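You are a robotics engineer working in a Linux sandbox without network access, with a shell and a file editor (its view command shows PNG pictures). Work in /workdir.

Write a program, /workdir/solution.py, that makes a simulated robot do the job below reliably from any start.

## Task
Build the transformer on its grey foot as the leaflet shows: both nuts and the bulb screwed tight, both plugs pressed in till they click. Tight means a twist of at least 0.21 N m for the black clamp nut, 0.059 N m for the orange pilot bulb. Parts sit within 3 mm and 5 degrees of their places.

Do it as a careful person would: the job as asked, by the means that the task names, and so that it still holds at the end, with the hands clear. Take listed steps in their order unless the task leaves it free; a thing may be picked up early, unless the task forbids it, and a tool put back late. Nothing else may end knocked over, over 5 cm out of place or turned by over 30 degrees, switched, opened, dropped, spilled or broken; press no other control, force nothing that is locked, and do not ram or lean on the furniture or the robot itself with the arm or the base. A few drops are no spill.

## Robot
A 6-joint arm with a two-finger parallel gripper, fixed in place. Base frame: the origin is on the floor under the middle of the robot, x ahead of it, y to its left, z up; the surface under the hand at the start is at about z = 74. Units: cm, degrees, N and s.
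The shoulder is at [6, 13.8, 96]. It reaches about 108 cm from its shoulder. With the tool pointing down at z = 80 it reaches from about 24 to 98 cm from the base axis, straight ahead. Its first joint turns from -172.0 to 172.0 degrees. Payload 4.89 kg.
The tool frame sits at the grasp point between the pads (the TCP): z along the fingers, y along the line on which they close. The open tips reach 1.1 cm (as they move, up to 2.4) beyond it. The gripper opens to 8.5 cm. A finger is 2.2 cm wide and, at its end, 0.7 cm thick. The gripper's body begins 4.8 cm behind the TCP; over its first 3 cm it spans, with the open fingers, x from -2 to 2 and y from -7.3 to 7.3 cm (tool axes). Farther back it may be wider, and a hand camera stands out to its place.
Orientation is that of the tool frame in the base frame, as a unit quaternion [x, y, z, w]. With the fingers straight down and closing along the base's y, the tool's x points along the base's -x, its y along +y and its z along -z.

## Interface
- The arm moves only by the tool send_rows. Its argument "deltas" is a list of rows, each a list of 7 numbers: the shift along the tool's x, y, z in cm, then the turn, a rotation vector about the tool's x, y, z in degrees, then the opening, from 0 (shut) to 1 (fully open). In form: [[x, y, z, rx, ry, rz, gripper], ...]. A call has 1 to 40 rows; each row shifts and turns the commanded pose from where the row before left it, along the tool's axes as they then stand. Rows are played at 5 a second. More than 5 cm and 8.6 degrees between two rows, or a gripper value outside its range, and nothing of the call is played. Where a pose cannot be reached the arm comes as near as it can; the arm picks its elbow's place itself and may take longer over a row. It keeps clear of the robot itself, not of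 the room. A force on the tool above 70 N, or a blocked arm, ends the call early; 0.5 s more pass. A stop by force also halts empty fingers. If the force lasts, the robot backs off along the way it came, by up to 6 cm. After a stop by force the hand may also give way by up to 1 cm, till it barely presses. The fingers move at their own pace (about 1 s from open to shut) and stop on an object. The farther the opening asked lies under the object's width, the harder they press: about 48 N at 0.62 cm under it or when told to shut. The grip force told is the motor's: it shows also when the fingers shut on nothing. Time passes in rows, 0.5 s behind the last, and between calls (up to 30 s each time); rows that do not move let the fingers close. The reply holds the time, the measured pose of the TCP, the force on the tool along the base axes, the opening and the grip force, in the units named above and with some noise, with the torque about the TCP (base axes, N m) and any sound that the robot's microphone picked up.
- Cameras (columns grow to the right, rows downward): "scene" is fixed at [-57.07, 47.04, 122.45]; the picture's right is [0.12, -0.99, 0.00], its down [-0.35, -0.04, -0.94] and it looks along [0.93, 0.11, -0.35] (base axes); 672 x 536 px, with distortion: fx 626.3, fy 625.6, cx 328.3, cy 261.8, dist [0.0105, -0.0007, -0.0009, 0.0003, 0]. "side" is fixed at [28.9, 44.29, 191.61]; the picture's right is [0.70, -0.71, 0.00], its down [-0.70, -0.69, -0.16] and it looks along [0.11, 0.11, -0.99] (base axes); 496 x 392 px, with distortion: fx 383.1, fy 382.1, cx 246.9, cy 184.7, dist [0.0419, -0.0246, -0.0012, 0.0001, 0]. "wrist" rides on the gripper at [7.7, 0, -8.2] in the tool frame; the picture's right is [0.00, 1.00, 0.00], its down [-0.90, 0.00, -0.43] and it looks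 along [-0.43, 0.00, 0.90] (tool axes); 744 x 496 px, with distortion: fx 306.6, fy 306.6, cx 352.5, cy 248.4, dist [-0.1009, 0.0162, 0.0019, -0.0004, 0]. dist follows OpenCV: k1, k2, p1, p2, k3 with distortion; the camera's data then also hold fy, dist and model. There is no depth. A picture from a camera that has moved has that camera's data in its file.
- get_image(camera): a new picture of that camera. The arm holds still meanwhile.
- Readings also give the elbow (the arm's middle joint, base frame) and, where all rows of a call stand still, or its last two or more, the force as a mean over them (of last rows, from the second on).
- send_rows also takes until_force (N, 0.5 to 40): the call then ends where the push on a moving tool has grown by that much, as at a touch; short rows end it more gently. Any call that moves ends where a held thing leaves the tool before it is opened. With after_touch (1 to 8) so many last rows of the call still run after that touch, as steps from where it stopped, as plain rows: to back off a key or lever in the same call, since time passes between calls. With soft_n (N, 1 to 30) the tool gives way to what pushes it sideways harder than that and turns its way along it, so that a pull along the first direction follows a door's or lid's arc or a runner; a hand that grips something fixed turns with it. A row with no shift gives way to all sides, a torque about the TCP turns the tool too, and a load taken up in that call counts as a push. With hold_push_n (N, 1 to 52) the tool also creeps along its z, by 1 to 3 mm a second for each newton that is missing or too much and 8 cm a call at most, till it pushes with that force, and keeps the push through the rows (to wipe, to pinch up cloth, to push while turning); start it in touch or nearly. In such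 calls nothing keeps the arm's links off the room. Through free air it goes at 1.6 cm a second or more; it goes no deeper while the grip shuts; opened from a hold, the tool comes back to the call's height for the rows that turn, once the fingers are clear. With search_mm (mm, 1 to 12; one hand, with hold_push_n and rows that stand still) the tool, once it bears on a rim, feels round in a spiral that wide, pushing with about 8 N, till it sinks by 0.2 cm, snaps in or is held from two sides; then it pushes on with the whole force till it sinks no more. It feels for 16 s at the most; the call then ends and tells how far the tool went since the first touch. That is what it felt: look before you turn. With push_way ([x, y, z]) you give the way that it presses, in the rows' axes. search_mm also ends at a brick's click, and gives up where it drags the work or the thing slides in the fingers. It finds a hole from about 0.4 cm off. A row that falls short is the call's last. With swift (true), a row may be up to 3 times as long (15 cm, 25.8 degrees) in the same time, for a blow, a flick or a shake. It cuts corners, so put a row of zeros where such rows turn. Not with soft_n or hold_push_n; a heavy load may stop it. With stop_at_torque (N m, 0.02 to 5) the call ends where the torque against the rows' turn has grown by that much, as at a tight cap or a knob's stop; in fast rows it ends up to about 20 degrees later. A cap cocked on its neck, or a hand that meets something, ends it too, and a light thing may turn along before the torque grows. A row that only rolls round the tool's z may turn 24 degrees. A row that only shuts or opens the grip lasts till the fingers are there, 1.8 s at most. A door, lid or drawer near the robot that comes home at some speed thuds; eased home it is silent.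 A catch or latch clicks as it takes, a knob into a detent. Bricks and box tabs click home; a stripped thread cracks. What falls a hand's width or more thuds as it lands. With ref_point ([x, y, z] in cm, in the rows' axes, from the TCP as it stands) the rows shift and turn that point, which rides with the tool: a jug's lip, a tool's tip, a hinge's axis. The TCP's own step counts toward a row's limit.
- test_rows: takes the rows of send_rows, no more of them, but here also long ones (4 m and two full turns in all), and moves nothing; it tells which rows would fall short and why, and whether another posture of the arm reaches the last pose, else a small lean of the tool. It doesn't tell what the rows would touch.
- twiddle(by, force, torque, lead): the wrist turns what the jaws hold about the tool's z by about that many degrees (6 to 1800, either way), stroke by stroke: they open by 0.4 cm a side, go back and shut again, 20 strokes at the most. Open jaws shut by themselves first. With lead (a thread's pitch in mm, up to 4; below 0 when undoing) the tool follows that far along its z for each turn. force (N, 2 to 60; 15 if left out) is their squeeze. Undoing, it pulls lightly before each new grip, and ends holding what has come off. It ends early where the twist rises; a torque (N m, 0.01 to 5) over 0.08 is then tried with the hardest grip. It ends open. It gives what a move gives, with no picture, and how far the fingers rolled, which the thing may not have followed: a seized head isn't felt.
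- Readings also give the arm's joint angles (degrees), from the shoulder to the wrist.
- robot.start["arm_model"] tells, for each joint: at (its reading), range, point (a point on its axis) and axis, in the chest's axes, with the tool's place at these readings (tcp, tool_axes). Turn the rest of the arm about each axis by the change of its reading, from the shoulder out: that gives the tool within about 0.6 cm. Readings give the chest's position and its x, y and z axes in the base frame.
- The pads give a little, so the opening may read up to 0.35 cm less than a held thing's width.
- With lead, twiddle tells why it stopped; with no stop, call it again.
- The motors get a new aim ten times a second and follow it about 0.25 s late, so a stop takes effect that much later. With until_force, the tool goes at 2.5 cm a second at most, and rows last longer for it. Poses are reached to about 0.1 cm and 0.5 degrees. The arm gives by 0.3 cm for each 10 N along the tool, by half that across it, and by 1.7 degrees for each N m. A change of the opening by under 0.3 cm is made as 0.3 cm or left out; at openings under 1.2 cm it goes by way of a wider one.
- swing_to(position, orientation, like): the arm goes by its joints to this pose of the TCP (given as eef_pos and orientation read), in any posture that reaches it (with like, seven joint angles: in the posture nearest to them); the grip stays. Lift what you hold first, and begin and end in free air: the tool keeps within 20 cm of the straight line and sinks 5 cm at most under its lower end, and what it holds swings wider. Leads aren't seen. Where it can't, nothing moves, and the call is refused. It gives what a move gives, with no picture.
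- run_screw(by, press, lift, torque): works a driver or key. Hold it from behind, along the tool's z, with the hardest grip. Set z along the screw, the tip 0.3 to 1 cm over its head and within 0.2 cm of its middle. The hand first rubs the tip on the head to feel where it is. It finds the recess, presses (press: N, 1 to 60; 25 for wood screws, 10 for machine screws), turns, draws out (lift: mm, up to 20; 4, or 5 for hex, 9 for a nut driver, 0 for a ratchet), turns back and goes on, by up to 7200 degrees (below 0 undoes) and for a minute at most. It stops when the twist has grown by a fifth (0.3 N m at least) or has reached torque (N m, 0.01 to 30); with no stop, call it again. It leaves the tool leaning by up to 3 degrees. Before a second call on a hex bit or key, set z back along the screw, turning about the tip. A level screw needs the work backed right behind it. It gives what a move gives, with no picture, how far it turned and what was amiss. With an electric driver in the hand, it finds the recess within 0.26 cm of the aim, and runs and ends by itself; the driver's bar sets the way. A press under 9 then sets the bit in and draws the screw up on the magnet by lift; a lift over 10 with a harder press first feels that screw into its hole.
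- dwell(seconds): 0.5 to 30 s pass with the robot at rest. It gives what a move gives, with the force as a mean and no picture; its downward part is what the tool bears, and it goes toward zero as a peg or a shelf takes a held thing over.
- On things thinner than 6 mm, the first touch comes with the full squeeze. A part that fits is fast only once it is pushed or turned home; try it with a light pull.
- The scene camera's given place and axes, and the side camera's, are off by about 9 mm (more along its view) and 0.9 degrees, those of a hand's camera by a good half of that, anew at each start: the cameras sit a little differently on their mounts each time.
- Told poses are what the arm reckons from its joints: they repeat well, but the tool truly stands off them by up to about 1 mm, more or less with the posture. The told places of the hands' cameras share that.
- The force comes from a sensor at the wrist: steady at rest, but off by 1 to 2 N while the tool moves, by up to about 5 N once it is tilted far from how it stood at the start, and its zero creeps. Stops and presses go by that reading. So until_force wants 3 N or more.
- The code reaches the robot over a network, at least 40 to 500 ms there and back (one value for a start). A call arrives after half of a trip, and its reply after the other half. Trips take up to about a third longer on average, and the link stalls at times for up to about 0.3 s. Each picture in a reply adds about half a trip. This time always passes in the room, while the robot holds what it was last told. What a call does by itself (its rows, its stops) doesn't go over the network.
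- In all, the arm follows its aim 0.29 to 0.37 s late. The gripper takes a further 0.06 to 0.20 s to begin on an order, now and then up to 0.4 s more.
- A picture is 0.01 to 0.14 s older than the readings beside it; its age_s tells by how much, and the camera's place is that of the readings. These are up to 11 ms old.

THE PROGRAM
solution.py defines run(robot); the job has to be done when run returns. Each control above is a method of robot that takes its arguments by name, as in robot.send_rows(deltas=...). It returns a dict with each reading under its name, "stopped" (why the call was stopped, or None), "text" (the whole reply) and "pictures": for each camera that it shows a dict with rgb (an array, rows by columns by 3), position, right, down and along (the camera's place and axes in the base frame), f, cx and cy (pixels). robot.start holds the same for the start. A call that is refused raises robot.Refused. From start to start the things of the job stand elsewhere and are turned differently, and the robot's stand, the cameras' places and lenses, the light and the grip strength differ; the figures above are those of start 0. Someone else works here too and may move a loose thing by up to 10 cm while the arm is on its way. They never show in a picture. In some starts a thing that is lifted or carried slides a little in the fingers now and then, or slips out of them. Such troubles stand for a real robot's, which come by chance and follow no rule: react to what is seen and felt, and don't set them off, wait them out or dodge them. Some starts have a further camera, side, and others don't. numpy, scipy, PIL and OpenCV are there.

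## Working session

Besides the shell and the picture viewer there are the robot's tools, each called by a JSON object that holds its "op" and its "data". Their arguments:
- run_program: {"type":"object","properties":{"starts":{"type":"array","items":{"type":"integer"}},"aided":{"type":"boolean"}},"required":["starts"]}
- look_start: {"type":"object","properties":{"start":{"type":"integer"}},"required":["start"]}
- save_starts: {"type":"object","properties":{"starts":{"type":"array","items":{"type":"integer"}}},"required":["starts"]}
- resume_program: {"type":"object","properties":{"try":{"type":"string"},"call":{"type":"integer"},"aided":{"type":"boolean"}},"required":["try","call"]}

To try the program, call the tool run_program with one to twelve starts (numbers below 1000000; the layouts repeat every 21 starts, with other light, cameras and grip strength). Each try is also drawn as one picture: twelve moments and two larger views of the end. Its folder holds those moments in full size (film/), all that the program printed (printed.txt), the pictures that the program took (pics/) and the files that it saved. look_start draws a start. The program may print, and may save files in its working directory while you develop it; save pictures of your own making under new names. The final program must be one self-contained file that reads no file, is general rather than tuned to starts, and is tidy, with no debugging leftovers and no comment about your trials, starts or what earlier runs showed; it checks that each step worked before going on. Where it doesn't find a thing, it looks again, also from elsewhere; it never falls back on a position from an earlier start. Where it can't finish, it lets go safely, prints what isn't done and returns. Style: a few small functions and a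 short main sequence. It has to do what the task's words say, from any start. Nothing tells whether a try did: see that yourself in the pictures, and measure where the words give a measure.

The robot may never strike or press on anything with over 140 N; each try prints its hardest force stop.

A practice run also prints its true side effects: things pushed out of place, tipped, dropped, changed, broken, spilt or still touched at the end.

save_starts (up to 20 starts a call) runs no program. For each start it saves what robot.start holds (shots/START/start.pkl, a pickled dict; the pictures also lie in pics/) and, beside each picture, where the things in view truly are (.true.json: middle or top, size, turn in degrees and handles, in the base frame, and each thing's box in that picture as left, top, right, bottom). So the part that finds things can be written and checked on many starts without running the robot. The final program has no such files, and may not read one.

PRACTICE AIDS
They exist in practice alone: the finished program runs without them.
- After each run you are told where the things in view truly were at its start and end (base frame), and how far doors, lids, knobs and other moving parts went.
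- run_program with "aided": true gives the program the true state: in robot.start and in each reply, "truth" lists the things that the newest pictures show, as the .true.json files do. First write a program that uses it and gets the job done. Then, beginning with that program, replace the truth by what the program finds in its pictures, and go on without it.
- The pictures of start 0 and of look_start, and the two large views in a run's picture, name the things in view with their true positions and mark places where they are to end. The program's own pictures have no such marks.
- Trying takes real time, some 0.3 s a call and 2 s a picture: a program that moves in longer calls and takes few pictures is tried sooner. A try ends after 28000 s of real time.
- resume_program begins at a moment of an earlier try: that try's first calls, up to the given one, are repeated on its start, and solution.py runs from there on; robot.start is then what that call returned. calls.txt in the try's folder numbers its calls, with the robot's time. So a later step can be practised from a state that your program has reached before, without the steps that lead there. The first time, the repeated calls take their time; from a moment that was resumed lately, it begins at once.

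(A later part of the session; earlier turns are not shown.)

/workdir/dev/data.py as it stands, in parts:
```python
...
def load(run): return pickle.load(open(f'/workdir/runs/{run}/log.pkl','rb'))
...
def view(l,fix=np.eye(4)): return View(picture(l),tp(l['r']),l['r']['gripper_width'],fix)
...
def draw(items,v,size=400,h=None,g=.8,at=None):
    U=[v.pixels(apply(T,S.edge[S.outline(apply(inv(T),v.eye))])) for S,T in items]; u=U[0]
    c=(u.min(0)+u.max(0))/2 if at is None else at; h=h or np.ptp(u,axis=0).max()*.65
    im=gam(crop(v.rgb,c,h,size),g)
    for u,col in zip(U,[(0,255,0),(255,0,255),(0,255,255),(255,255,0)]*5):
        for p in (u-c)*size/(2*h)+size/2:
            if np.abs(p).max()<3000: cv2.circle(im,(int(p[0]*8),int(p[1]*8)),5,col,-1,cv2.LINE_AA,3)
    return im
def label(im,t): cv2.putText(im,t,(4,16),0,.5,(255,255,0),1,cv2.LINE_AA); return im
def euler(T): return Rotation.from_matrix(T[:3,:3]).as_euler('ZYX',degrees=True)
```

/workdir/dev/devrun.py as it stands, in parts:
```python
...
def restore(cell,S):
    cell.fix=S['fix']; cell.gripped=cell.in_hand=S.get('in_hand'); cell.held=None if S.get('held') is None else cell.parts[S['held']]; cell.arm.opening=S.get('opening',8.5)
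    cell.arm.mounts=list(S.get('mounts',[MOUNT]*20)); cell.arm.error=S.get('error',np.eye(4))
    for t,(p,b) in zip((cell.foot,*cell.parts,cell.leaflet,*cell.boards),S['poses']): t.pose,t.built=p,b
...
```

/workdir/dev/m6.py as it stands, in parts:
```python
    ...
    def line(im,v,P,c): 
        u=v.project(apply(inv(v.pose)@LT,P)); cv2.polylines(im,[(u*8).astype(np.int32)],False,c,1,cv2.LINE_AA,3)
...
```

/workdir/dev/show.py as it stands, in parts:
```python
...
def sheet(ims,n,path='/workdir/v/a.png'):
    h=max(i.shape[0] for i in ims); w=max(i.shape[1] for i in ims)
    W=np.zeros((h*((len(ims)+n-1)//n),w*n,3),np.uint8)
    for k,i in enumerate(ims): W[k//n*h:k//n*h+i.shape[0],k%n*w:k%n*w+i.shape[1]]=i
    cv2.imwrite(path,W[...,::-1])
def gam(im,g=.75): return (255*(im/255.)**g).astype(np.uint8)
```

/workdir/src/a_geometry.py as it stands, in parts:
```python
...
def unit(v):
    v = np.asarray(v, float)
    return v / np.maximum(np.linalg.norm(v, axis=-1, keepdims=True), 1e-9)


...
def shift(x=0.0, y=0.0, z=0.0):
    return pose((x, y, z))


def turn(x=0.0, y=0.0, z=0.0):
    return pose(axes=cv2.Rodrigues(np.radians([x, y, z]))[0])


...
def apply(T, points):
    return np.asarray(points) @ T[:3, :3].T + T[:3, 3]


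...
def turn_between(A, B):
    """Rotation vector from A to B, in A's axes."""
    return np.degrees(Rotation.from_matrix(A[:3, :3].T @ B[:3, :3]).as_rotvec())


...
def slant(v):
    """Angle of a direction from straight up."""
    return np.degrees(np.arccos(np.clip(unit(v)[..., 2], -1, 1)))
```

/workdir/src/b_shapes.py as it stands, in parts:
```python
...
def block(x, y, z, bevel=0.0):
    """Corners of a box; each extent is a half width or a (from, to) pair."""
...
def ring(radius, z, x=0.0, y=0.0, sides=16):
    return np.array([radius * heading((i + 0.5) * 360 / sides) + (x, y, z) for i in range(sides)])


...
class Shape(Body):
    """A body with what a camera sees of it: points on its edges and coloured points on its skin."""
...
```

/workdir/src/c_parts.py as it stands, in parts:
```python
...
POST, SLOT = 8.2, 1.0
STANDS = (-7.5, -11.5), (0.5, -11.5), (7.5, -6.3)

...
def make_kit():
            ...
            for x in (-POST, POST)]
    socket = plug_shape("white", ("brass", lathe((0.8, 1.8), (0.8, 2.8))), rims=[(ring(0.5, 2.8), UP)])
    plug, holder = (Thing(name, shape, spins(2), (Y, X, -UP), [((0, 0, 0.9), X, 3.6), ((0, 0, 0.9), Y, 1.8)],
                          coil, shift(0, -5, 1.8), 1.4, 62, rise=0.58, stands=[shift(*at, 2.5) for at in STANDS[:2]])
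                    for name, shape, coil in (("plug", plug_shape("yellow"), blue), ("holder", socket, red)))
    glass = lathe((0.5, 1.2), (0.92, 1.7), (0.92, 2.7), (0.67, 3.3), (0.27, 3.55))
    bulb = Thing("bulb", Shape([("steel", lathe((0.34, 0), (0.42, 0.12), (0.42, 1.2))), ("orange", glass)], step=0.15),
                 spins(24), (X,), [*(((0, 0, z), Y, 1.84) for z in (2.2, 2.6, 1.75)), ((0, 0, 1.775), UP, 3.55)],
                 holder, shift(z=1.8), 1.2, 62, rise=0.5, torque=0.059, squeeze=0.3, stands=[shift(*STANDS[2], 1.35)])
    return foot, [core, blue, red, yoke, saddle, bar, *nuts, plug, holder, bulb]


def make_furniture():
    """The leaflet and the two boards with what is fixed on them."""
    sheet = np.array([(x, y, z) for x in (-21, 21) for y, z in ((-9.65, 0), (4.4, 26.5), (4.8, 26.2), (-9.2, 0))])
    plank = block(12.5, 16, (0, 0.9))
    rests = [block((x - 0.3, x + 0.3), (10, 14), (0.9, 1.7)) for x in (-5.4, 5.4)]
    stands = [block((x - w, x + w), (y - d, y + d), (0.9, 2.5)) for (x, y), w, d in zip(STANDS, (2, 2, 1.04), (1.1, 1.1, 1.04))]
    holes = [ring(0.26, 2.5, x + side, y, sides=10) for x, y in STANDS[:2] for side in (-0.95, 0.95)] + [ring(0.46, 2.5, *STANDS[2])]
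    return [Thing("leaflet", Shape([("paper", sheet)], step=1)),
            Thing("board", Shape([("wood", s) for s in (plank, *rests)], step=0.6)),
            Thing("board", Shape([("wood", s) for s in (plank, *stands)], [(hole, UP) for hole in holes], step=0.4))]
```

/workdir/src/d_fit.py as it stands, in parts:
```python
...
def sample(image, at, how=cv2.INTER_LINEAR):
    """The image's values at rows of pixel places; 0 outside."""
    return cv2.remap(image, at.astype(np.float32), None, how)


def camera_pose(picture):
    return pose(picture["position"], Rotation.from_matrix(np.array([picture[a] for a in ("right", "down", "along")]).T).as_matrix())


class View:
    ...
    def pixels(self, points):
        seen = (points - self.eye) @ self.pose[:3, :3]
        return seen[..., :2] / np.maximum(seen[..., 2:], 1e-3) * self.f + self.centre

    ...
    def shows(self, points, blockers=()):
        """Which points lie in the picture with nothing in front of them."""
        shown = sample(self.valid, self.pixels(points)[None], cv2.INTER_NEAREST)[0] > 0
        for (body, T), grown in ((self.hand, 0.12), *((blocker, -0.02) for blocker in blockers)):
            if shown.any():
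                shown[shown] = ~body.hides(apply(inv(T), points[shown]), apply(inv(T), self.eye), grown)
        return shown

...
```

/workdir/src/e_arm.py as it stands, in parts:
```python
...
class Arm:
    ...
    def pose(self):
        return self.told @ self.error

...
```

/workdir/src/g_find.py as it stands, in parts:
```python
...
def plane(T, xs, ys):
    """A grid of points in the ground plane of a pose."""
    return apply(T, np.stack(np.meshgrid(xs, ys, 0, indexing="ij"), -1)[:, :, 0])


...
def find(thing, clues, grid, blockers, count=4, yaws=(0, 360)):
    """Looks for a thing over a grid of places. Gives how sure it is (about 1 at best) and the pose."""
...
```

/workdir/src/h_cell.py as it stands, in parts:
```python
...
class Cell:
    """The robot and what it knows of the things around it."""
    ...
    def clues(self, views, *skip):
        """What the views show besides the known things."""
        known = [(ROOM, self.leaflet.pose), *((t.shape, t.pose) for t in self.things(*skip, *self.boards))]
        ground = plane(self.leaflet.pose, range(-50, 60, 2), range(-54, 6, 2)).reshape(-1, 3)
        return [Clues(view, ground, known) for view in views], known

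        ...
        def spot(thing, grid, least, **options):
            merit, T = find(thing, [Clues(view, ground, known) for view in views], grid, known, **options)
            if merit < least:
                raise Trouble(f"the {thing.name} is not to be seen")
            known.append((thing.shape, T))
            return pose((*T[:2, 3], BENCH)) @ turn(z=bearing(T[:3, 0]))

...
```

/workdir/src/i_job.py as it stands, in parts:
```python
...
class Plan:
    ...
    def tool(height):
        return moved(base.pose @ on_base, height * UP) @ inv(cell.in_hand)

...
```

```bash
cd /workdir/dev && cat > t.py <<'EOF'
from data import *
from devrun import restore
from i_job import *
D=load('022_start2'); cell=Cell(Fake); S=D['states']; restore(cell,S[217]); B0=cell.boards[1].pose; restore(cell,S[274]); B1=cell.boards[1].pose
print(B0[:3,3],euler(B0),B1[:3,3],euler(B1), 'stand',apply(B1,(7.5,-6.3,2.5)),apply(B0,(7.5,-6.3,2.5)))
th=cell.parts[-1]; ims=[]
def V(n):
    l=[l for l in D['log'] if l['n']==n and l['cam']=='wrist'][0]; v=view(l,cell.fix); tool=camera_pose(l['pic'])@inv(np.mean(cell.arm.mounts,axis=0)); v.tool=tool; v.hand=(v.hand[0],tool); return v
print('in hand',cell.in_hand)
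for n in (263,265):
    v=V(n); T=v.tool@cell.in_hand; print(n,T[:3,3],T[:3,2],'eye',v.eye,'lean',slant(-v.tool[:3,2]))
    ims.append(label(draw([(th.shape,T),(cell.boards[1].shape,B1),(cell.boards[1].shape,B0)],v,400,90,at=np.array([400,290])),str(n)))
    ims.append(label(draw([(cell.boards[1].shape,B1),(cell.boards[1].shape,B0)],v,400,400,at=np.array([412,268])),str(n)))
for n in (272,274):
    v=V(n); ims.append(label(draw([(th.shape,th.pose),(cell.boards[1].shape,B1),(cell.boards[1].shape,B0)],v,400,60,at=v.pixels(th.pose[:3,3])),str(n)))
print(th.pose[:3,3],th.pose[:3,2])
sheet(ims,3)
EOF
python t.py
```

```text
[97.79 -1.27 73.85] [-35.63   0.24   0.06] [98.41 -1.24 73.88] [-35.95   0.14   0.02] stand [100.79 -10.75  76.36] [100.23 -10.77  76.32]
in hand [[ 0.81 -0.   -0.58 -0.02]
 [-0.   -1.    0.    0.02]
 [-0.58 -0.   -0.81  4.35]
 [ 0.    0.    0.    1.  ]]
263 [100.61 -10.99  78.36] [ 0.14 -0.02  0.99] eye [87.91 -9.75 86.05] lean 27.719682718742483
265 [100.76 -10.76  77.13] [-0.  0.  1.] eye [87.11 -9.39 82.95] lean 35.768503824967816
[ 99.89 -11.04  74.88] [-0.03  0.03  1.  ]
```

View /workdir/v/a.png

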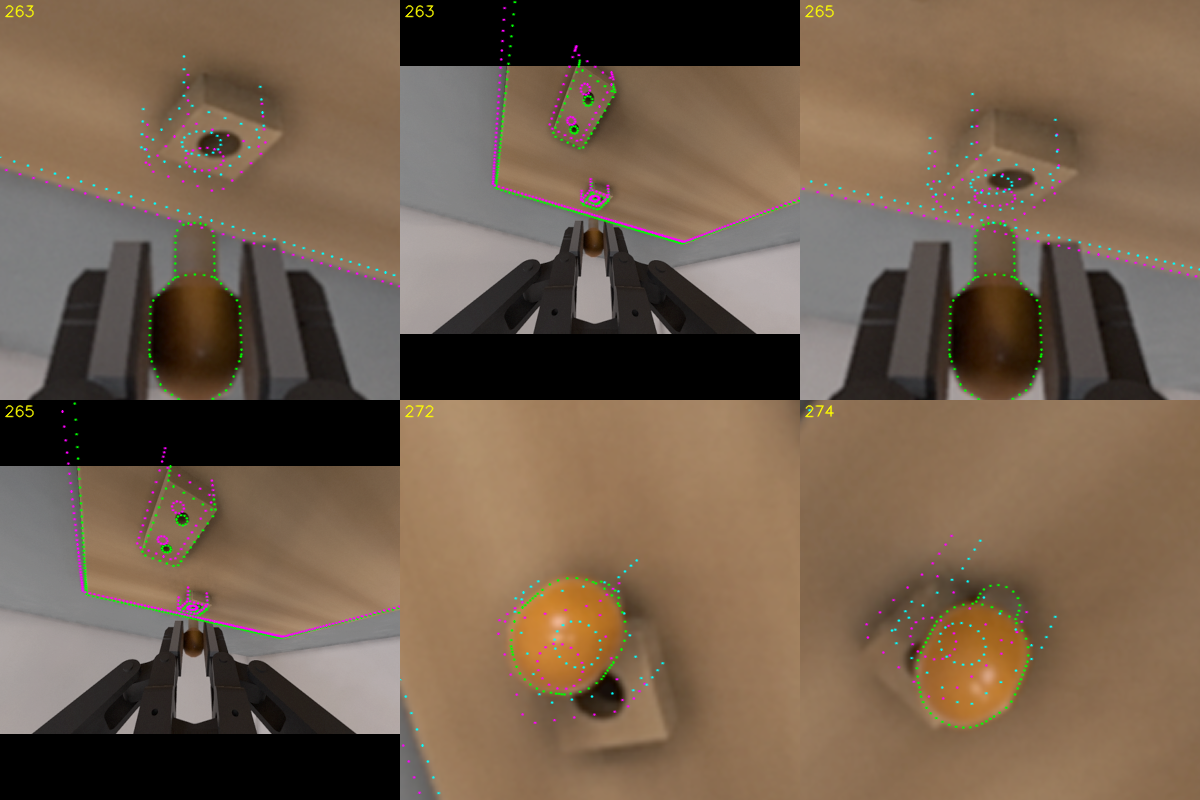

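```bash
cd /workdir/dev && cat > t.py <<'EOF'
from data import *
from devrun import restore
from i_job import *
import glob,os
plank=Shape([('wood',block(12.5,16,(0,.9)))],step=.6)
def stand(k):
    w,d=((2,1.1),(2,1.1),(1.04,1.04))[k]
    return Shape([('wood',block(w,d,(.9,2.5)))],[(ring(.26,2.5,s,0,sides=10),UP) for s in(-.95,.95)] if k<2 else [(ring(.46,2.5),UP)],step=.15)
for run in ['021_start0','021_start2','021_start3','022_start2']+[os.path.basename(d) for d in sorted(glob.glob('../runs/01[5-9]_*')+glob.glob('../runs/020_*'))]:
    try: D=load(run); S=D['states']; cell=Cell(Fake); restore(cell,S[min(S)])
    except Exception as e: continue
    B=cell.boards[1].pose
    L=[l for l in D['log'] if l['cam']=='wrist']
    if run!='022_start2': L=[l for l in L if l['n']<=min(S)+6]
    else: L=[l for l in L if l['n']<=274]
    vs=[view(l,cell.fix) for l in L]; vs=[v for v in vs if v.shows(apply(B,[(7.5,-6.3,2.6)]))[0] and np.linalg.norm(v.eye-B[:3,3])<55]
    if len(vs)<2: continue
    P,sh,_=fit(plank,B,vs,(1,1,.2,.3,.3,2),(),(8,5,3,2,1.5)); out=f'{run} {len(vs)} plank z {P[2,3]:.2f} {sh:.2f}'
    for k in range(3):
        St=stand(k); T,sh=max((fit(St,P@shift(*STANDS[k])@shift(x,y),vs,(.5,.5,.01,.01,.01,1),(),(4,3,2,1.5))[:2] for x in(-.8,-.4,0,.4,.8) for y in(-.8,-.4,0,.4,.8)),key=lambda f:f[1])
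        out+=f' | {(inv(P)@T)[:2,3]} {turn_between(P,T)[2]:.1f} {sh:.2f}'
    print(out,flush=True)
EOF
OMP_NUM_THREADS=1 python t.py
```

```text
021_start0 8 plank z 73.97 0.80 | [ -7.53 -11.5 ] -0.1 0.84 | [  0.47 -11.5 ] 0.1 0.79 | [ 7.6  -6.11] -0.7 0.45
021_start2 4 plank z 73.97 0.59 | [ -7.53 -11.56] -0.7 0.59 | [  0.49 -11.59] -0.9 0.58 | [ 7.02 -6.01] -0.7 0.39
021_start3 5 plank z 73.95 0.81 | [ -7.56 -11.48] 0.1 0.66 | [  0.47 -11.5 ] 0.2 0.68 | [ 7.32 -6.2 ] -0.2 0.50
022_start2 6 plank z 73.97 0.56 | [ -7.76 -10.88] 0.1 0.38 | [  0.48 -10.94] -0.3 0.34 | [ 7.   -6.58] -1.0 0.32
018_start18 2 plank z 74.00 0.89 | [ -7.46 -11.53] 0.2 0.72 | [  0.53 -11.53] 0.1 0.77 | [ 7.13 -6.07] -0.7 0.56
020_start0 6 plank z 73.97 0.82 | [ -7.52 -11.48] -0.3 0.83 | [  0.5  -11.48] -0.3 0.82 | [ 7.65 -6.13] -0.2 0.47
020_start1 3 plank z 73.96 0.81 | [ -7.5  -11.46] -0.2 0.80 | [  0.49 -11.45] -0.3 0.71 | [ 7.42 -6.15] -0.4 0.55
```

```bash
cd /workdir/dev && cat > t.py <<'EOF'
from data import *
from devrun import restore
from i_job import *
plank=Shape([('wood',block(12.5,16,(0,.9)))]+[('wood',block((x-2,x+2),(y-1.1,y+1.1),(.9,2.5))) for x,y in STANDS[:2]],step=.4)
sets=[]
for run,top in (('021_start0',44),('021_start2',38),('021_start3',38),('022_start2',266),('020_start1',40)):
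    D=load(run); S=D['states']; cell=Cell(Fake); restore(cell,S[min(S)]); B=cell.boards[1].pose
    vs=[view(l,cell.fix) for l in D['log'] if l['cam']=='wrist' and l['n']<=top]
    vs=[v for v in vs if v.shows(apply(B,[(7.5,-6.3,2.6)]))[0] and np.linalg.norm(v.eye-B[:3,3])<55]
    P,sh,_=fit(plank,B,vs,(1,1,.2,.3,.3,2),(),(8,5,3,2,1.5)); sets.append((run,P,vs)); print(run,len(vs),P[:3,3],round(sh,2))
for h in (2.5,2.7,2.9,3.1,3.3):
  for w in (.9,1.0,1.1):
    St=Shape([('wood',block(w,w,(.9,h)))],[(ring(.46,h),UP)],step=.15); out=f'{h} {w}'
    for run,P,vs in sets:
        T,sh=max((fit(St,P@shift(7.5,-6.3)@shift(x,y),vs,(.5,.5,.01,.01,.01,.01),(),(4,3,2,1.5))[:2] for x in(-.5,0,.5) for y in(-.5,0,.5)),key=lambda f:f[1])
        out+=f' | {(inv(P)@T)[:2,3]} {sh:.2f}'
    print(out,flush=True)
EOF
OMP_NUM_THREADS=1 python t.py; grep -n "bulb" ../runs/021_start0/log.txt | head -5
```

```text
021_start0 9 [64.44 27.08 73.98] 0.81
021_start2 4 [98.14 -1.2  74.04] 0.59
021_start3 5 [69.44 57.83 73.96] 0.79
022_start2 4 [98.08 -1.18 74.06] 0.64
020_start1 3 [ 59.87 -42.4   73.97] 0.82
2.5 0.9 | [ 7.49 -5.81] 0.36 | [ 6.87 -6.16] 0.36 | [ 7.5  -6.14] 0.40 | [ 7.09 -5.87] 0.28 | [ 7.27 -6.  ] 0.48
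2.5 1.0 | [ 7.81 -6.21] 0.40 | [ 7.42 -5.92] 0.37 | [ 7.24 -6.25] 0.41 | [ 7.41 -5.95] 0.31 | [ 6.82 -6.16] 0.53
2.5 1.1 | [ 7.04 -6.17] 0.37 | [ 7.38 -6.04] 0.42 | [ 7.34 -6.19] 0.53 | [ 7.52 -5.87] 0.29 | [ 7.45 -5.79] 0.53
2.7 0.9 | [ 7.53 -5.76] 0.37 | [ 7.04 -5.89] 0.30 | [ 7.44 -5.83] 0.41 | [ 7.06 -6.24] 0.30 | [ 6.84 -6.11] 0.47
2.7 1.0 | [ 7.83 -5.88] 0.38 | [ 6.94 -6.3 ] 0.36 | [ 7.24 -6.28] 0.39 | [ 7.02 -6.29] 0.28 | [ 6.77 -6.19] 0.56
2.7 1.1 | [ 7.08 -6.19] 0.41 | [ 7.4  -6.13] 0.32 | [ 7.3  -6.23] 0.43 | [ 7.11 -6.26] 0.26 | [ 7.44 -5.72] 0.57
2.9 0.9 | [ 7.57 -5.77] 0.38 | [ 7.16 -6.25] 0.31 | [ 7.38 -5.83] 0.39 | [ 7.07 -5.99] 0.29 | [ 7.26 -6.11] 0.47
2.9 1.0 | [ 7.82 -5.91] 0.39 | [ 6.94 -5.87] 0.29 | [ 7.23 -6.35] 0.40 | [ 6.93 -6.35] 0.31 | [ 6.73 -6.23] 0.57
2.9 1.1 | [ 7.05 -5.91] 0.40 | [ 7.34 -6.16] 0.33 | [ 7.23 -5.83] 0.43 | [ 7.51 -5.88] 0.27 | [ 7.42 -5.67] 0.61
3.1 0.9 | [ 7.53 -5.76] 0.33 | [ 7.73 -6.27] 0.29 | [ 7.06 -5.95] 0.36 | [ 7.43 -6.28] 0.24 | [ 6.74 -6.14] 0.45
3.1 1.0 | [ 7.83 -5.89] 0.37 | [ 7.11 -5.86] 0.30 | [ 7.18 -6.45] 0.40 | [ 6.96 -6.35] 0.25 | [ 7.42 -5.66] 0.50
3.1 1.1 | [ 6.98 -5.92] 0.38 | [ 7.16 -6.26] 0.35 | [ 7.18 -5.81] 0.40 | [ 6.94 -6.32] 0.26 | [ 7.41 -5.63] 0.55
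3.3 0.9 | [ 6.84 -6.33] 0.35 | [ 7.71 -6.27] 0.28 | [ 7.56 -5.93] 0.35 | [ 7.08 -6.25] 0.25 | [ 6.75 -6.11] 0.41
3.3 1.0 | [ 6.87 -6.68] 0.39 | [ 7.03 -5.85] 0.31 | [ 7.09 -5.82] 0.39 | [ 7.42 -5.95] 0.26 | [ 6.85 -5.77] 0.45
3.3 1.1 | [ 6.89 -6.64] 0.36 | [ 7.1 -6.3] 0.36 | [ 7.11 -5.76] 0.37 | [ 7.52 -5.86] 0.24 | [ 7.4  -5.59] 0.48
33:found foot [42.7 56.8 81.4]; core [23.4 50.5 78. ]; blue coil [19.1 61.  77.6]; red coil [80.1 37.7 77.3]; yoke [ 9.8 85.2 75.9]; saddle [37.  89.9 74.8]; bar [25.1 86.7 76.3]; nut [76.1 48.1 74.9]; nut [83.5 24.4 74.9]; plug [29.6 46.  75. ]; holder [60.7 51.5 75. ]; bulb [63.7 15.  75.8]; leaflet [59.  70.2 87.3]; board [18.5 76.7 74.9]; board [64.4 27.1 75.3];
39:locate bulb 1.23 [-0.02  0.02  0.02]
43:take bulb shift [0.03 2.05] [0.87 0.83] lean 59.0 grasp [-1.68  0.    3.61] [0. 1. 0.] [ 0.5   0.   -0.87] 2.5 board
70:locate bulb 0.64 [-0.7  -0.2   0.26]
```

```bash
cd /workdir/dev && sed -i 's/for h in (2.5,2.7,2.9,3.1,3.3)/for h in (2.3,2.5,2.7,2.9)/; s/for w in (.9,1.0,1.1)/for w in (1.2,1.3,1.4,1.5)/; s/shift(7.5,-6.3)@shift(x,y)/shift(7.25,-6.05)@shift(x,y)/; s/in(-.5,0,.5)/in(-.25,.25)/g' t.py && OMP_NUM_THREADS=1 python t.py
```

```text
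021_start0 9 [64.44 27.08 73.98] 0.81
021_start2 4 [98.14 -1.2  74.04] 0.59
021_start3 5 [69.44 57.83 73.96] 0.79
022_start2 4 [98.08 -1.18 74.06] 0.64
020_start1 3 [ 59.87 -42.4   73.97] 0.82
2.3 1.2 | [ 7.39 -6.16] 0.42 | [ 7.11 -6.14] 0.41 | [ 7.48 -6.25] 0.43 | [ 7.03 -6.29] 0.37 | [ 7.36 -5.98] 0.43
2.3 1.3 | [ 7.12 -5.87] 0.40 | [ 7.43 -5.83] 0.31 | [ 7.58 -6.37] 0.40 | [ 7.48 -5.89] 0.31 | [ 7.15 -5.82] 0.46
2.3 1.4 | [ 7.02 -5.87] 0.37 | [ 6.93 -6.26] 0.28 | [ 7.09 -5.81] 0.39 | [ 7.58 -5.83] 0.27 | [ 7.14 -5.8 ] 0.45
2.3 1.5 | [ 7.43 -6.2 ] 0.35 | [ 7.46 -5.87] 0.30 | [ 6.99 -5.72] 0.39 | [ 7.45 -5.75] 0.24 | [ 7.36 -5.83] 0.36
2.5 1.2 | [ 7.06 -6.23] 0.40 | [ 7.18 -6.12] 0.42 | [ 7.2  -5.82] 0.41 | [ 7.38 -6.36] 0.27 | [ 7.01 -5.95] 0.48
2.5 1.3 | [ 7.42 -5.87] 0.38 | [ 7.2  -5.92] 0.35 | [ 7.54 -6.42] 0.41 | [ 7.48 -6.26] 0.27 | [ 7.18 -5.85] 0.43
2.5 1.4 | [ 7.43 -5.86] 0.36 | [ 7.04 -5.9 ] 0.28 | [ 7.01 -5.85] 0.39 | [ 6.96 -6.25] 0.21 | [ 7.21 -5.8 ] 0.47
2.5 1.5 | [ 7.4  -6.33] 0.29 | [ 7.47 -5.83] 0.28 | [ 6.92 -5.78] 0.33 | [ 7.6  -5.82] 0.25 | [ 7.35 -5.8 ] 0.41
2.7 1.2 | [ 7.01 -6.26] 0.38 | [ 7.1  -6.13] 0.38 | [ 7.42 -6.27] 0.39 | [ 7.4  -6.26] 0.24 | [ 7.57 -6.38] 0.44
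2.7 1.3 | [ 7.42 -5.72] 0.34 | [ 7.13 -5.93] 0.33 | [ 7.5  -6.38] 0.39 | [ 7.48 -5.85] 0.27 | [ 7.16 -5.87] 0.45
2.7 1.4 | [ 7.43 -5.82] 0.34 | [ 6.87 -5.96] 0.31 | [ 6.94 -5.78] 0.36 | [ 7.55 -5.74] 0.21 | [ 7.11 -5.83] 0.45
2.7 1.5 | [ 7.38 -6.35] 0.30 | [ 6.88 -5.86] 0.28 | [ 6.86 -5.84] 0.34 | [ 7.51 -5.81] 0.18 | [ 7.33 -5.82] 0.43
2.9 1.2 | [ 7.   -6.27] 0.38 | [ 7.11 -6.19] 0.30 | [ 7.4  -6.26] 0.43 | [ 7.37 -6.32] 0.25 | [ 7.55 -6.39] 0.46
2.9 1.3 | [ 7.12 -6.18] 0.37 | [ 7.48 -6.13] 0.27 | [ 7.45 -6.37] 0.38 | [ 7.49 -5.86] 0.23 | [ 7.15 -5.83] 0.41
2.9 1.4 | [ 7.38 -5.8 ] 0.36 | [ 7.04 -5.94] 0.22 | [ 7.56 -6.21] 0.33 | [ 7.58 -5.76] 0.19 | [ 7.09 -5.98] 0.47
2.9 1.5 | [ 7.4  -6.35] 0.35 | [ 6.8  -5.86] 0.27 | [ 7.15 -5.85] 0.34 | [ 7.43 -5.79] 0.19 | [ 7.31 -5.83] 0.41
```

```bash
cd /workdir/dev && cat > t.py <<'EOF'
from data import *
from devrun import restore
from i_job import *
plank=Shape([('wood',block(12.5,16,(0,.9)))]+[('wood',block((x-2,x+2),(y-1.1,y+1.1),(.9,2.5))) for x,y in STANDS[:2]],step=.4)
ims=[]
for run,top in (('021_start0',44),('021_start2',38),('021_start3',38),('022_start2',266),('020_start1',40),('018_start18',400)):
    D=load(run); S=D['states']; cell=Cell(Fake); restore(cell,S[min(S)]); B=cell.boards[1].pose
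    vs=[view(l,cell.fix) for l in D['log'] if l['cam']=='wrist' and l['n']<=top]
    vs=[v for v in vs if v.shows(apply(B,[(7.5,-6.3,2.6)]))[0] and np.linalg.norm(v.eye-B[:3,3])<55]
    P,sh,_=fit(plank,B,vs,(1,1,.2,.3,.3,2),(),(8,5,3,2,1.5))
    c=apply(P,(7.5,-6.3,2.5)); vs=sorted(vs,key=lambda v:np.linalg.norm(v.eye-c)/unit(v.eye-c)[2])[:2]
    for v in vs:
        g=np.stack(np.meshgrid(np.linspace(4.5,10.5,300),np.linspace(-3.3,-9.3,300),2.5),-1)[:,:,0]
        im=gam(sample(v.rgb,v.pixels(apply(P,g)),cv2.INTER_CUBIC),.8)
        for k in (100,150,200): cv2.line(im,(k,0),(k,8),(0,255,0)); cv2.line(im,(0,k),(8,k),(0,255,0))
        cv2.circle(im,(150,150),2,(0,255,0),-1); ims.append(label(im,run+' %.0f'%np.linalg.norm(v.eye-c)))
sheet(ims,4)
EOF
OMP_NUM_THREADS=1 python t.py
```

```text
(no output)
```

View /workdir/v/a.png

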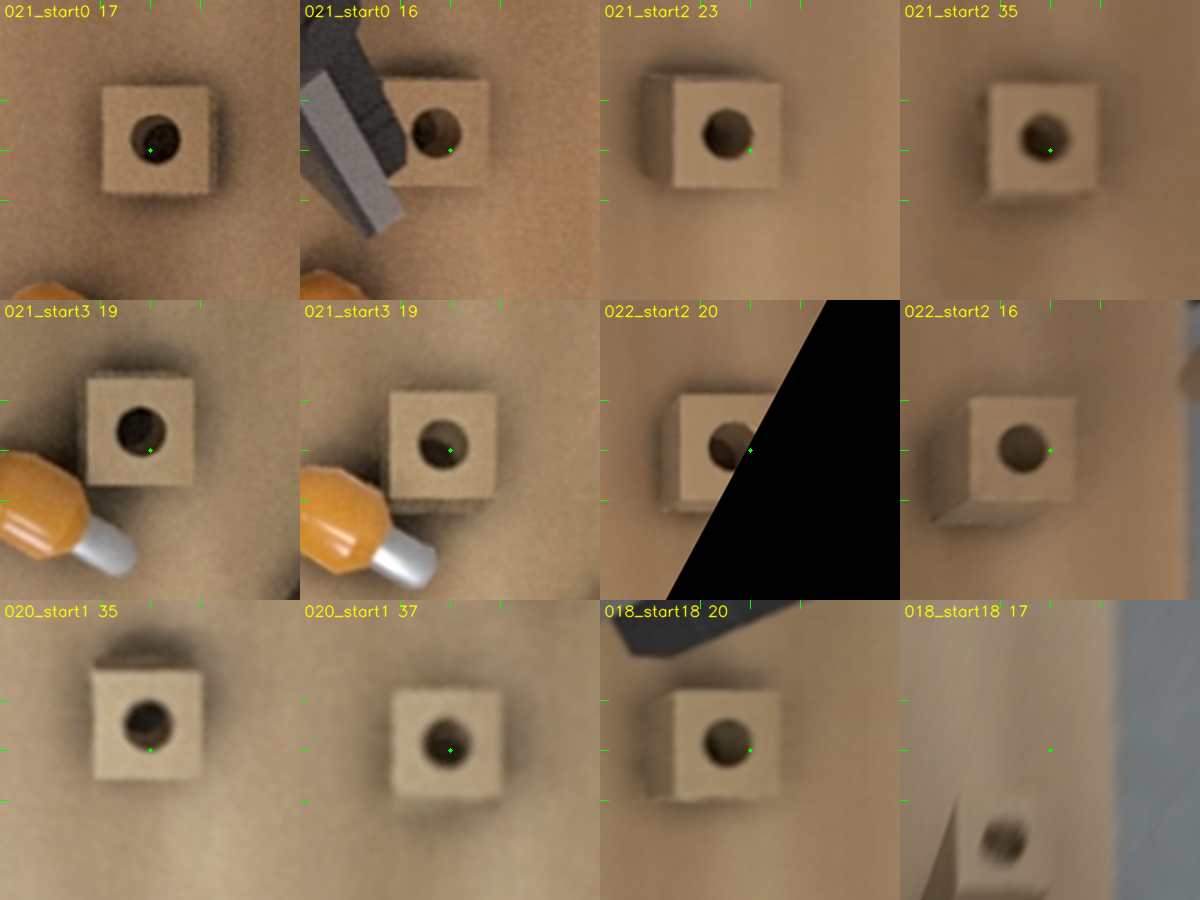

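```bash
cd /workdir/dev && cat > t.py <<'EOF'
from data import *
from devrun import restore
from i_job import *
plank=Shape([('wood',block(12.5,16,(0,.9)))]+[('wood',block((x-2,x+2),(y-1.1,y+1.1),(.9,2.5))) for x,y in STANDS[:2]],step=.4)
sets=[]
for run,top in (('021_start0',44),('021_start2',38),('021_start3',38),('022_start2',266),('020_start1',40)):
    D=load(run); S=D['states']; cell=Cell(Fake); restore(cell,S[min(S)]); B=cell.boards[1].pose
    vs=[view(l,cell.fix) for l in D['log'] if l['cam']=='wrist' and l['n']<=top]
    vs=[v for v in vs if v.shows(apply(B,[(7.5,-6.3,2.6)]))[0] and np.linalg.norm(v.eye-B[:3,3])<55]
    P,sh,_=fit(plank,B,vs,(1,1,.2,.3,.3,2),(),(8,5,3,2,1.5)); sets.append((run,P,vs))
for h in (1.7,1.8,1.9,2.0,2.1):
  for w,r in ((1.05,.48),(1.1,.5)):
    St=Shape([('wood',block(w,w,(.9,h)))],[(ring(r,h),UP)],step=.15); out=f'{h} {w}'
    for run,P,vs in sets:
        T,sh,_=fit(St,P@shift(7.5,-6.0),vs,(.5,.5,.01,.01,.01,.01),(),(5,4,3,2,1.5))
        out+=f' | {(inv(P)@T)[:2,3]} {sh:.2f}'
    print(out,flush=True)
EOF
OMP_NUM_THREADS=1 python t.py; sed -n 40,72p ../runs/021_start0/log.txt | grep -v pic | cut -c1-250
```

```text
1.7 1.05 | [ 7.56 -5.96] 0.54 | [ 7.66 -5.96] 0.39 | [ 7.6  -6.03] 0.48 | [ 7.49 -5.91] 0.35 | [ 7.52 -5.92] 0.64
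1.7 1.1 | [ 7.53 -5.95] 0.54 | [ 7.66 -5.94] 0.41 | [ 7.59 -6.1 ] 0.53 | [ 7.54 -5.86] 0.32 | [ 7.53 -5.92] 0.63
1.8 1.05 | [ 7.54 -5.97] 0.65 | [ 7.56 -6.05] 0.43 | [ 7.57 -6.  ] 0.54 | [ 7.61 -5.89] 0.46 | [ 7.52 -5.96] 0.70
1.8 1.1 | [ 7.52 -5.99] 0.70 | [ 7.59 -6.07] 0.46 | [ 7.55 -6.04] 0.55 | [ 7.67 -5.81] 0.55 | [ 7.52 -5.96] 0.80
1.9 1.05 | [ 7.53 -5.99] 0.71 | [ 7.49 -6.05] 0.48 | [ 7.53 -6.01] 0.61 | [ 7.51 -5.97] 0.44 | [ 7.5  -5.96] 0.76
1.9 1.1 | [ 7.51 -6.01] 0.78 | [ 7.54 -6.08] 0.52 | [ 7.52 -6.  ] 0.70 | [ 7.56 -5.88] 0.57 | [ 7.51 -5.98] 0.81
2.0 1.05 | [ 7.53 -6.01] 0.71 | [ 7.46 -6.06] 0.48 | [ 7.5  -6.01] 0.68 | [ 7.42 -6.04] 0.47 | [ 7.48 -5.97] 0.79
2.0 1.1 | [ 7.5  -6.02] 0.79 | [ 7.47 -6.07] 0.54 | [ 7.5  -6.01] 0.71 | [ 7.43 -5.98] 0.54 | [ 7.49 -5.97] 0.80
2.1 1.05 | [ 7.51 -6.03] 0.63 | [ 7.44 -6.06] 0.50 | [ 7.46 -6.03] 0.66 | [ 7.32 -6.08] 0.50 | [ 7.46 -5.98] 0.74
2.1 1.1 | [ 7.49 -6.03] 0.74 | [ 7.4  -6.06] 0.53 | [ 7.47 -6.01] 0.68 | [ 7.3  -6.06] 0.54 | [ 7.47 -5.96] 0.79
  #37 108s 2  p=60.28 15.51 84.73 F=-0.2 0.8 -0.5 M=-0.12 -0.04 -0.02 w=2.56/0  
  #38 112s 13  p=62.72 21.09 80.10 F=1.1 -0.9 -0.3 M=0.05 0.19 -0.17 w=2.56/0  
take bulb shift [0.03 2.05] [0.87 0.83] lean 59.0 grasp [-1.68  0.    3.61] [0. 1. 0.] [ 0.5   0.   -0.87] 2.5 board
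  #40 114s 3  p=62.89 19.41 79.14 F=1.2 0.3 0.1 M=-0.09 0.15 -0.14 w=2.56/0  
  #41 116s 3 until_force=8 p=63.30 16.88 77.54 F=0.8 -0.5 -0.4 M=-0.03 0.18 -0.17 w=2.56/0  
  #42 118s 2  p=63.32 16.89 77.56 F=1.0 -0.5 0.1 M=0.01 0.21 -0.21 w=1.8/16  
  #43 119s 4  p=63.39 16.91 81.53 F=1.0 -0.7 -1.3 M=-0.15 0.16 -0.20 w=1.8/16  
  #44 124s 18  p=65.64 17.52 82.25 F=0.5 1.2 0.5 M=-0.18 0.03 -0.04 w=1.8/16  
   slid? 0.6 0.76
   held [-0.17  0.    0.45] [ 0.01  7.73 -0.01] 0.76
      base [0.01 0.   0.01] [0.11 0.   0.01] 0.6
  #46 127s 6  p=64.88 17.28 80.93 F=0.8 1.6 1.6 M=-0.32 0.18 -0.14 w=1.8/16  
   held [-0.01  0.   -0.01] [ 0.    0.01 -0.  ] 0.71
      base [ 0.01 -0.    0.02] [ 0.07 -0.05 -0.12] 0.68
  #48 129s 3  p=64.91 17.18 80.45 F=1.3 1.0 0.5 M=-0.22 0.16 -0.06 w=1.8/16  
  #49 131s 10 until_force=7 p=64.92 17.29 79.37 F=1.8 2.0 0.2 M=-0.32 0.23 -0.13 w=1.8/16 stopped in row 8: touch 
down to 0.48
  #50 149s 3 hold_push_n=12 search_mm=3 p=64.85 17.58 79.19 F=0.7 1.3 8.2 M=-0.24 0.06 -0.09 w=1.76/17  {'the tool went since the first touch': [-0.04, 0.28, -0.16]}
searched to 0.31
  #51 153s 16 hold_push_n=12 ref_point=[0.2799191448712435, -0.30139207887550024, 4.292067022902591] p=64.88 17.55 79.15 F=1.2 2.0 11.7 M=-0.20 -0.02 -0.12 w=1.76/18  
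rocked to 0.29
  #52 155s 2  p=64.88 17.55 79.15 F=1.1 1.7 0.5 M=-0.30 0.19 -0.11 w=2.56/0  
  #53 157s 5  p=61.80 16.87 82.61 F=1.1 1.5 0.7 M=-0.31 0.16 -0.14 w=2.56/0  
  #54 160s 12  p=68.32 17.23 86.85 F=-1.1 -0.3 -1.0 M=0.01 -0.10 -0.01 w=2.56/0  
  #56 164s 10  p=70.27 17.82 86.57 F=-1.3 -1.8 -1.0 M=0.30 -0.03 -0.08 w=2.56/0  
locate bulb 0.64 [-0.7  -0.2   0.26]
== core 57 t=200
  #58 169s 16  p=23.42 50.72 91.43 F=-1.0 -0.2 -0.5 M=0.08 -0.01 0.00 w=2.56/0  
```

```bash
cd /workdir/dev && python - <<'EOF'
def sub(path, a, b):
    s=open(path).read(); assert s.count(a)==1,(path,a,s.count(a)); open(path,'w').write(s.replace(a,b))
P='../src/c_parts.py'
sub(P,'(7.5, -6.3)','(7.5, -6)')
sub(P,'stands=[shift(*STANDS[2], 1.35)]','stands=[shift(*STANDS[2], 0.9)]')
sub(P,'''    stands = [block((x - w, x + w), (y - d, y + d), (0.9, 2.5)) for (x, y), w, d in zip(STANDS, (2, 2, 1.04), (1.1, 1.1, 1.04))]
''','''    stands = [block((x - w, x + w), (y - 1.1, y + 1.1), (0.9, top)) for (x, y), w, top in zip(STANDS, (2, 2, 1.1), (2.5, 2.5, 2))]
''')
sub(P,'[ring(0.46, 2.5, *STANDS[2])]','[ring(0.5, 2, *STANDS[2])]')
EOF
grep -h -o '"name": "orange pilot bulb".\{0,260\}' ../shots/2/pics/*.true.json | head -2; python - <<'EOF'
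import json,glob
for f in glob.glob('/workdir/shots/[23]/pics/*.true.json')[:3]:
    d=json.load(open(f)); L=d if isinstance(d,list) else d.get('things',d)
    print([t for t in L if 'pilot' in t['name']])
EOF
cat > t.py <<'EOF'
from data import *
from devrun import restore
from i_job import *
D=load('022_start2'); cell=Cell(Fake); S=D['states']; restore(cell,S[217]); th=cell.parts[-1]; ims=[]
def V(n):
    l=[l for l in D['log'] if l['n']==n and l['cam']=='wrist'][0]; v=view(l,cell.fix); tool=camera_pose(l['pic'])@inv(np.mean(cell.arm.mounts,axis=0)); v.tool=tool; v.hand=(v.hand[0],tool); return v
for ns in ((219,221,224),(252,254,257)):
    vs=[V(n) for n in ns]; clues,known=cell.clues(vs,th); spot=apply(th.pose,th.shape.middle) if ns[0]==219 else np.array([53.3,11,75])
    m,T=find(th,clues,plane(pose((*spot[:2],BENCH)),*[np.arange(-8,8,.5)]*2),known,2); print(m,T[:3,3],T[:3,2],apply(T,th.shape.corners)[:,2].min())
    ims+=[label(draw([(th.shape,T)],v,400),str(n)) for n,v in zip(ns,vs)]
sheet(ims,3)
EOF
OMP_NUM_THREADS=1 python t.py
```

```text
"name": "orange pilot bulb", "centre": [87.2, -4.6, 75.8], "size": [1.8, 1.8, 3.6], "yaw": 36.0, "tilt": 90, "foot_top_z": [74.7, 76.9], "box": [405, 206, 417, 215]}, {"name": "left transformer parts board", "centre": [44.7, 46.9, 74.8], "size": [25.0, 32.0, 1.7], "yaw": -44.0, "tilt": 
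"name": "orange pilot bulb", "centre": [87.2, -4.6, 75.8], "size": [1.8, 1.8, 3.6], "yaw": 36.0, "tilt": 90, "foot_top_z": [74.7, 76.9], "box": [338, 211, 348, 220]}, {"name": "left transformer parts board", "centre": [44.7, 46.9, 74.8], "size": [25.0, 32.0, 1.7], "yaw": -44.0, "tilt": 
[{'name': 'orange pilot bulb', 'centre': [76.3, 51.1, 75.8], 'size': [1.8, 1.8, 3.6], 'yaw': -75.0, 'tilt': 90, 'foot_top_z': [74.9, 76.7]}]
[{'name': 'orange pilot bulb', 'centre': [76.3, 51.1, 75.8], 'size': [1.8, 1.8, 3.6], 'yaw': -75.0, 'tilt': 90, 'foot_top_z': [74.9, 76.7], 'box': [330, 257, 339, 268]}]
[{'name': 'orange pilot bulb', 'centre': [76.3, 51.1, 75.8], 'size': [1.8, 1.8, 3.6], 'yaw': -75.0, 'tilt': 90, 'foot_top_z': [74.9, 76.7], 'box': [403, 216, 415, 225]}]
1.1033223046824092 [86.2  -3.06 75.84] [ 0.56 -0.83  0.  ] 74.92451064167497
0.9333098687221393 [53.38 12.58 74.81] [-0.06 -1.    0.  ] 73.89909882001251
```

View /workdir/v/a.png

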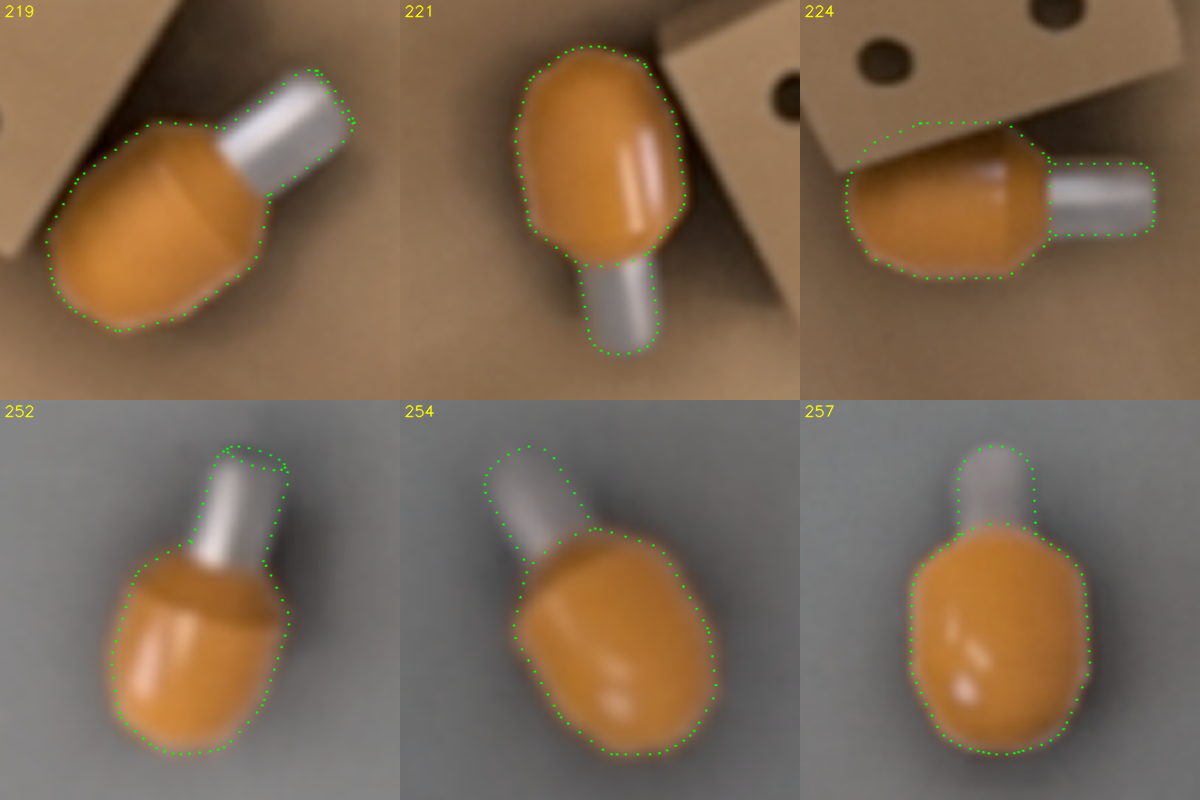

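```bash
cd /workdir && for f in runs/01[5-9]*/log.txt runs/02*/log.txt; do awk -v f=$(basename $(dirname $f)) '/^take/{t=$2" "$3; match($0,/lean [0-9]+/); l=substr($0,RSTART,RLENGTH)} /slid\?/{s=$0; getline; print f,t,l,s,$0}' $f; done | cut -c1-170; grep -h "^   held" runs/01[5-9]*/log.txt | awk '{print}' | python -c "
import sys,re
for l in sys.stdin:
    v=[float(x) for x in re.findall(r'-?\d+\.\d*',l)]
    if len(v)>=6 and (max(map(abs,v[:3]))>.3): print(l.rstrip())"
```

```text
018_start18 bulb shift lean 52    slid? 0.4 0.8    held [-0.1   0.    0.02] [0.   0.2  0.01] 0.8
020_start0 core shift lean 0    slid? 0.56 0.84    held [-0.3   0.02  0.17] [-0.   -3.57  0.03] 0.84
020_start0 red coil lean 6    slid? 0.38 0.9    held [-0.11  0.03  0.53] [-0.21 -3.95 -0.02] 0.9
020_start1 core shift lean 0    slid? 0.53 0.75    held [0.33 0.05 0.05] [0.06 2.63 0.01] 0.75
020_start1 blue coil lean 0    slid? 0.22 0.86    held [0.02 0.04 1.14] [ 0.2   0.28 -0.03] 0.86
020_start1 saddle shift lean 3    slid? 0.16 0.72    held [ 0.11 -0.    0.2 ] [ 0.    2.55 -0.  ] 0.72
020_start1 plug shift lean 3    slid? 0.53 0.84    held [-0.1   0.   -0.04] [-0.03 -7.86  0.04] 0.84
021_start0 bulb shift lean 59    slid? 0.6 0.76    held [-0.17  0.    0.45] [ 0.01  7.73 -0.01] 0.76
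021_start0 core shift lean 0    slid? 0.62 0.9    held [ 0.06  0.03 -0.17] [-0.08  0.15  0.11] 0.9
021_start2 saddle shift lean 2    slid? 0.52 0.75    held [-0.04 -0.01  0.02] [-0.04  2.51  0.01] 0.75
022_start2 bulb shift lean 62    slid? 0.32 0.79    held [-0.22  0.01  0.4 ] [ 0.02  7.87 -0.01] 0.79
```

```bash
cd /workdir/dev && cat > t.py <<'EOF'
from data import *
from devrun import restore
from i_job import *
for run,mark,n,dp,da in (('022_start2',274,263,(-.23,.02,.39),7.87),('021_start0',57,45,(-.18,0,.44),7.73)):
    D=load(run); cell=Cell(Fake); S=D['states']; restore(cell,S[mark]); th=cell.parts[-1]; cell.held=th
    l=[l for l in D['log'] if l['n']==n and l['cam']=='wrist'][0]; v=view(l,cell.fix); tool=camera_pose(l['pic'])@inv(np.mean(cell.arm.mounts,axis=0)); v.tool=tool; v.hand=(v.hand[0],tool)
    G=pose(cell.in_hand[:3,3]-dp,(turn(y=-da)@cell.in_hand)[:3,:3]); middle=shift(*apply(G,th.shape.middle)); R=[]
    for x,z,a in itertools.product((-.5,0,.5),(-.4,0,.5,1),(-20,-8,0,8,20)):
        T,sh,_=fit(th.shape,tool@middle@shift(x,0,z)@turn(y=a)@inv(middle)@G,[v],(.1,.02,.1,.2,1.5,.2),(),(6,4,3,2,1.5),tool[:3,:3]); H=inv(tool)@T
        R.append((round(sh,2),(x,z,a),apply(H,th.shape.middle)-middle[:3,3],H[:3,3]-G[:3,3],turn_between(np.eye(4),H@inv(G))[1].round(1)))
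    for r in sorted(R,key=lambda r:-r[0])[:7]+[r for r in R if r[1]==(0,0,0)]: print(*r)
    print()
EOF
OMP_NUM_THREADS=1 python t.py
```

```text
0.79 (-0.5, 0.5, 8) [-0.43  0.01  0.52] [-0.22  0.01  0.4 ] 7.9
0.74 (-0.5, 0, 0) [-0.25  0.01  0.29] [-0.23  0.01  0.28] 0.4
0.72 (-0.5, 0, 8) [-0.28  0.01  0.32] [-0.09  0.01  0.2 ] 7.2
0.72 (0, 0.5, 0) [-0.24  0.01  0.31] [-0.21  0.01  0.29] 0.9
0.7 (-0.5, 0.5, 0) [-0.41  0.01  0.48] [-0.39  0.01  0.47] 0.9
0.67 (-0.5, 0.5, 20) [-0.49  0.    0.57] [-0.01  0.    0.2 ] 19.8
0.66 (-0.5, 1, 8) [-0.61 -0.    0.74] [-0.39 -0.    0.6 ] 8.5
0.6 (0, 0, 0) [-0.06  0.01  0.1 ] [-0.08  0.01  0.11] -1.0

0.76 (0, 0.5, 8) [-0.24 -0.    0.44] [-0.06 -0.    0.32] 7.2
0.72 (-0.5, 0.5, 8) [-0.37  0.    0.58] [-0.17 -0.    0.45] 7.7
0.67 (0, 0.5, 0) [-0.17  0.    0.36] [-0.15  0.    0.35] 0.7
0.66 (-0.5, 0.5, 20) [-0.42 -0.    0.63] [ 0.05 -0.    0.23] 19.8
0.64 (0, 0, -8) [0.12 0.   0.03] [-0.06  0.    0.12] -6.7
0.62 (0, 0, 0) [-0.01  0.    0.18] [-0.05  0.    0.2 ] -1.4
0.59 (-0.5, 0.5, 0) [-0.36  0.    0.55] [-0.35  0.    0.55] 0.6
0.62 (0, 0, 0) [-0.01  0.    0.18] [-0.05  0.    0.2 ] -1.4
```

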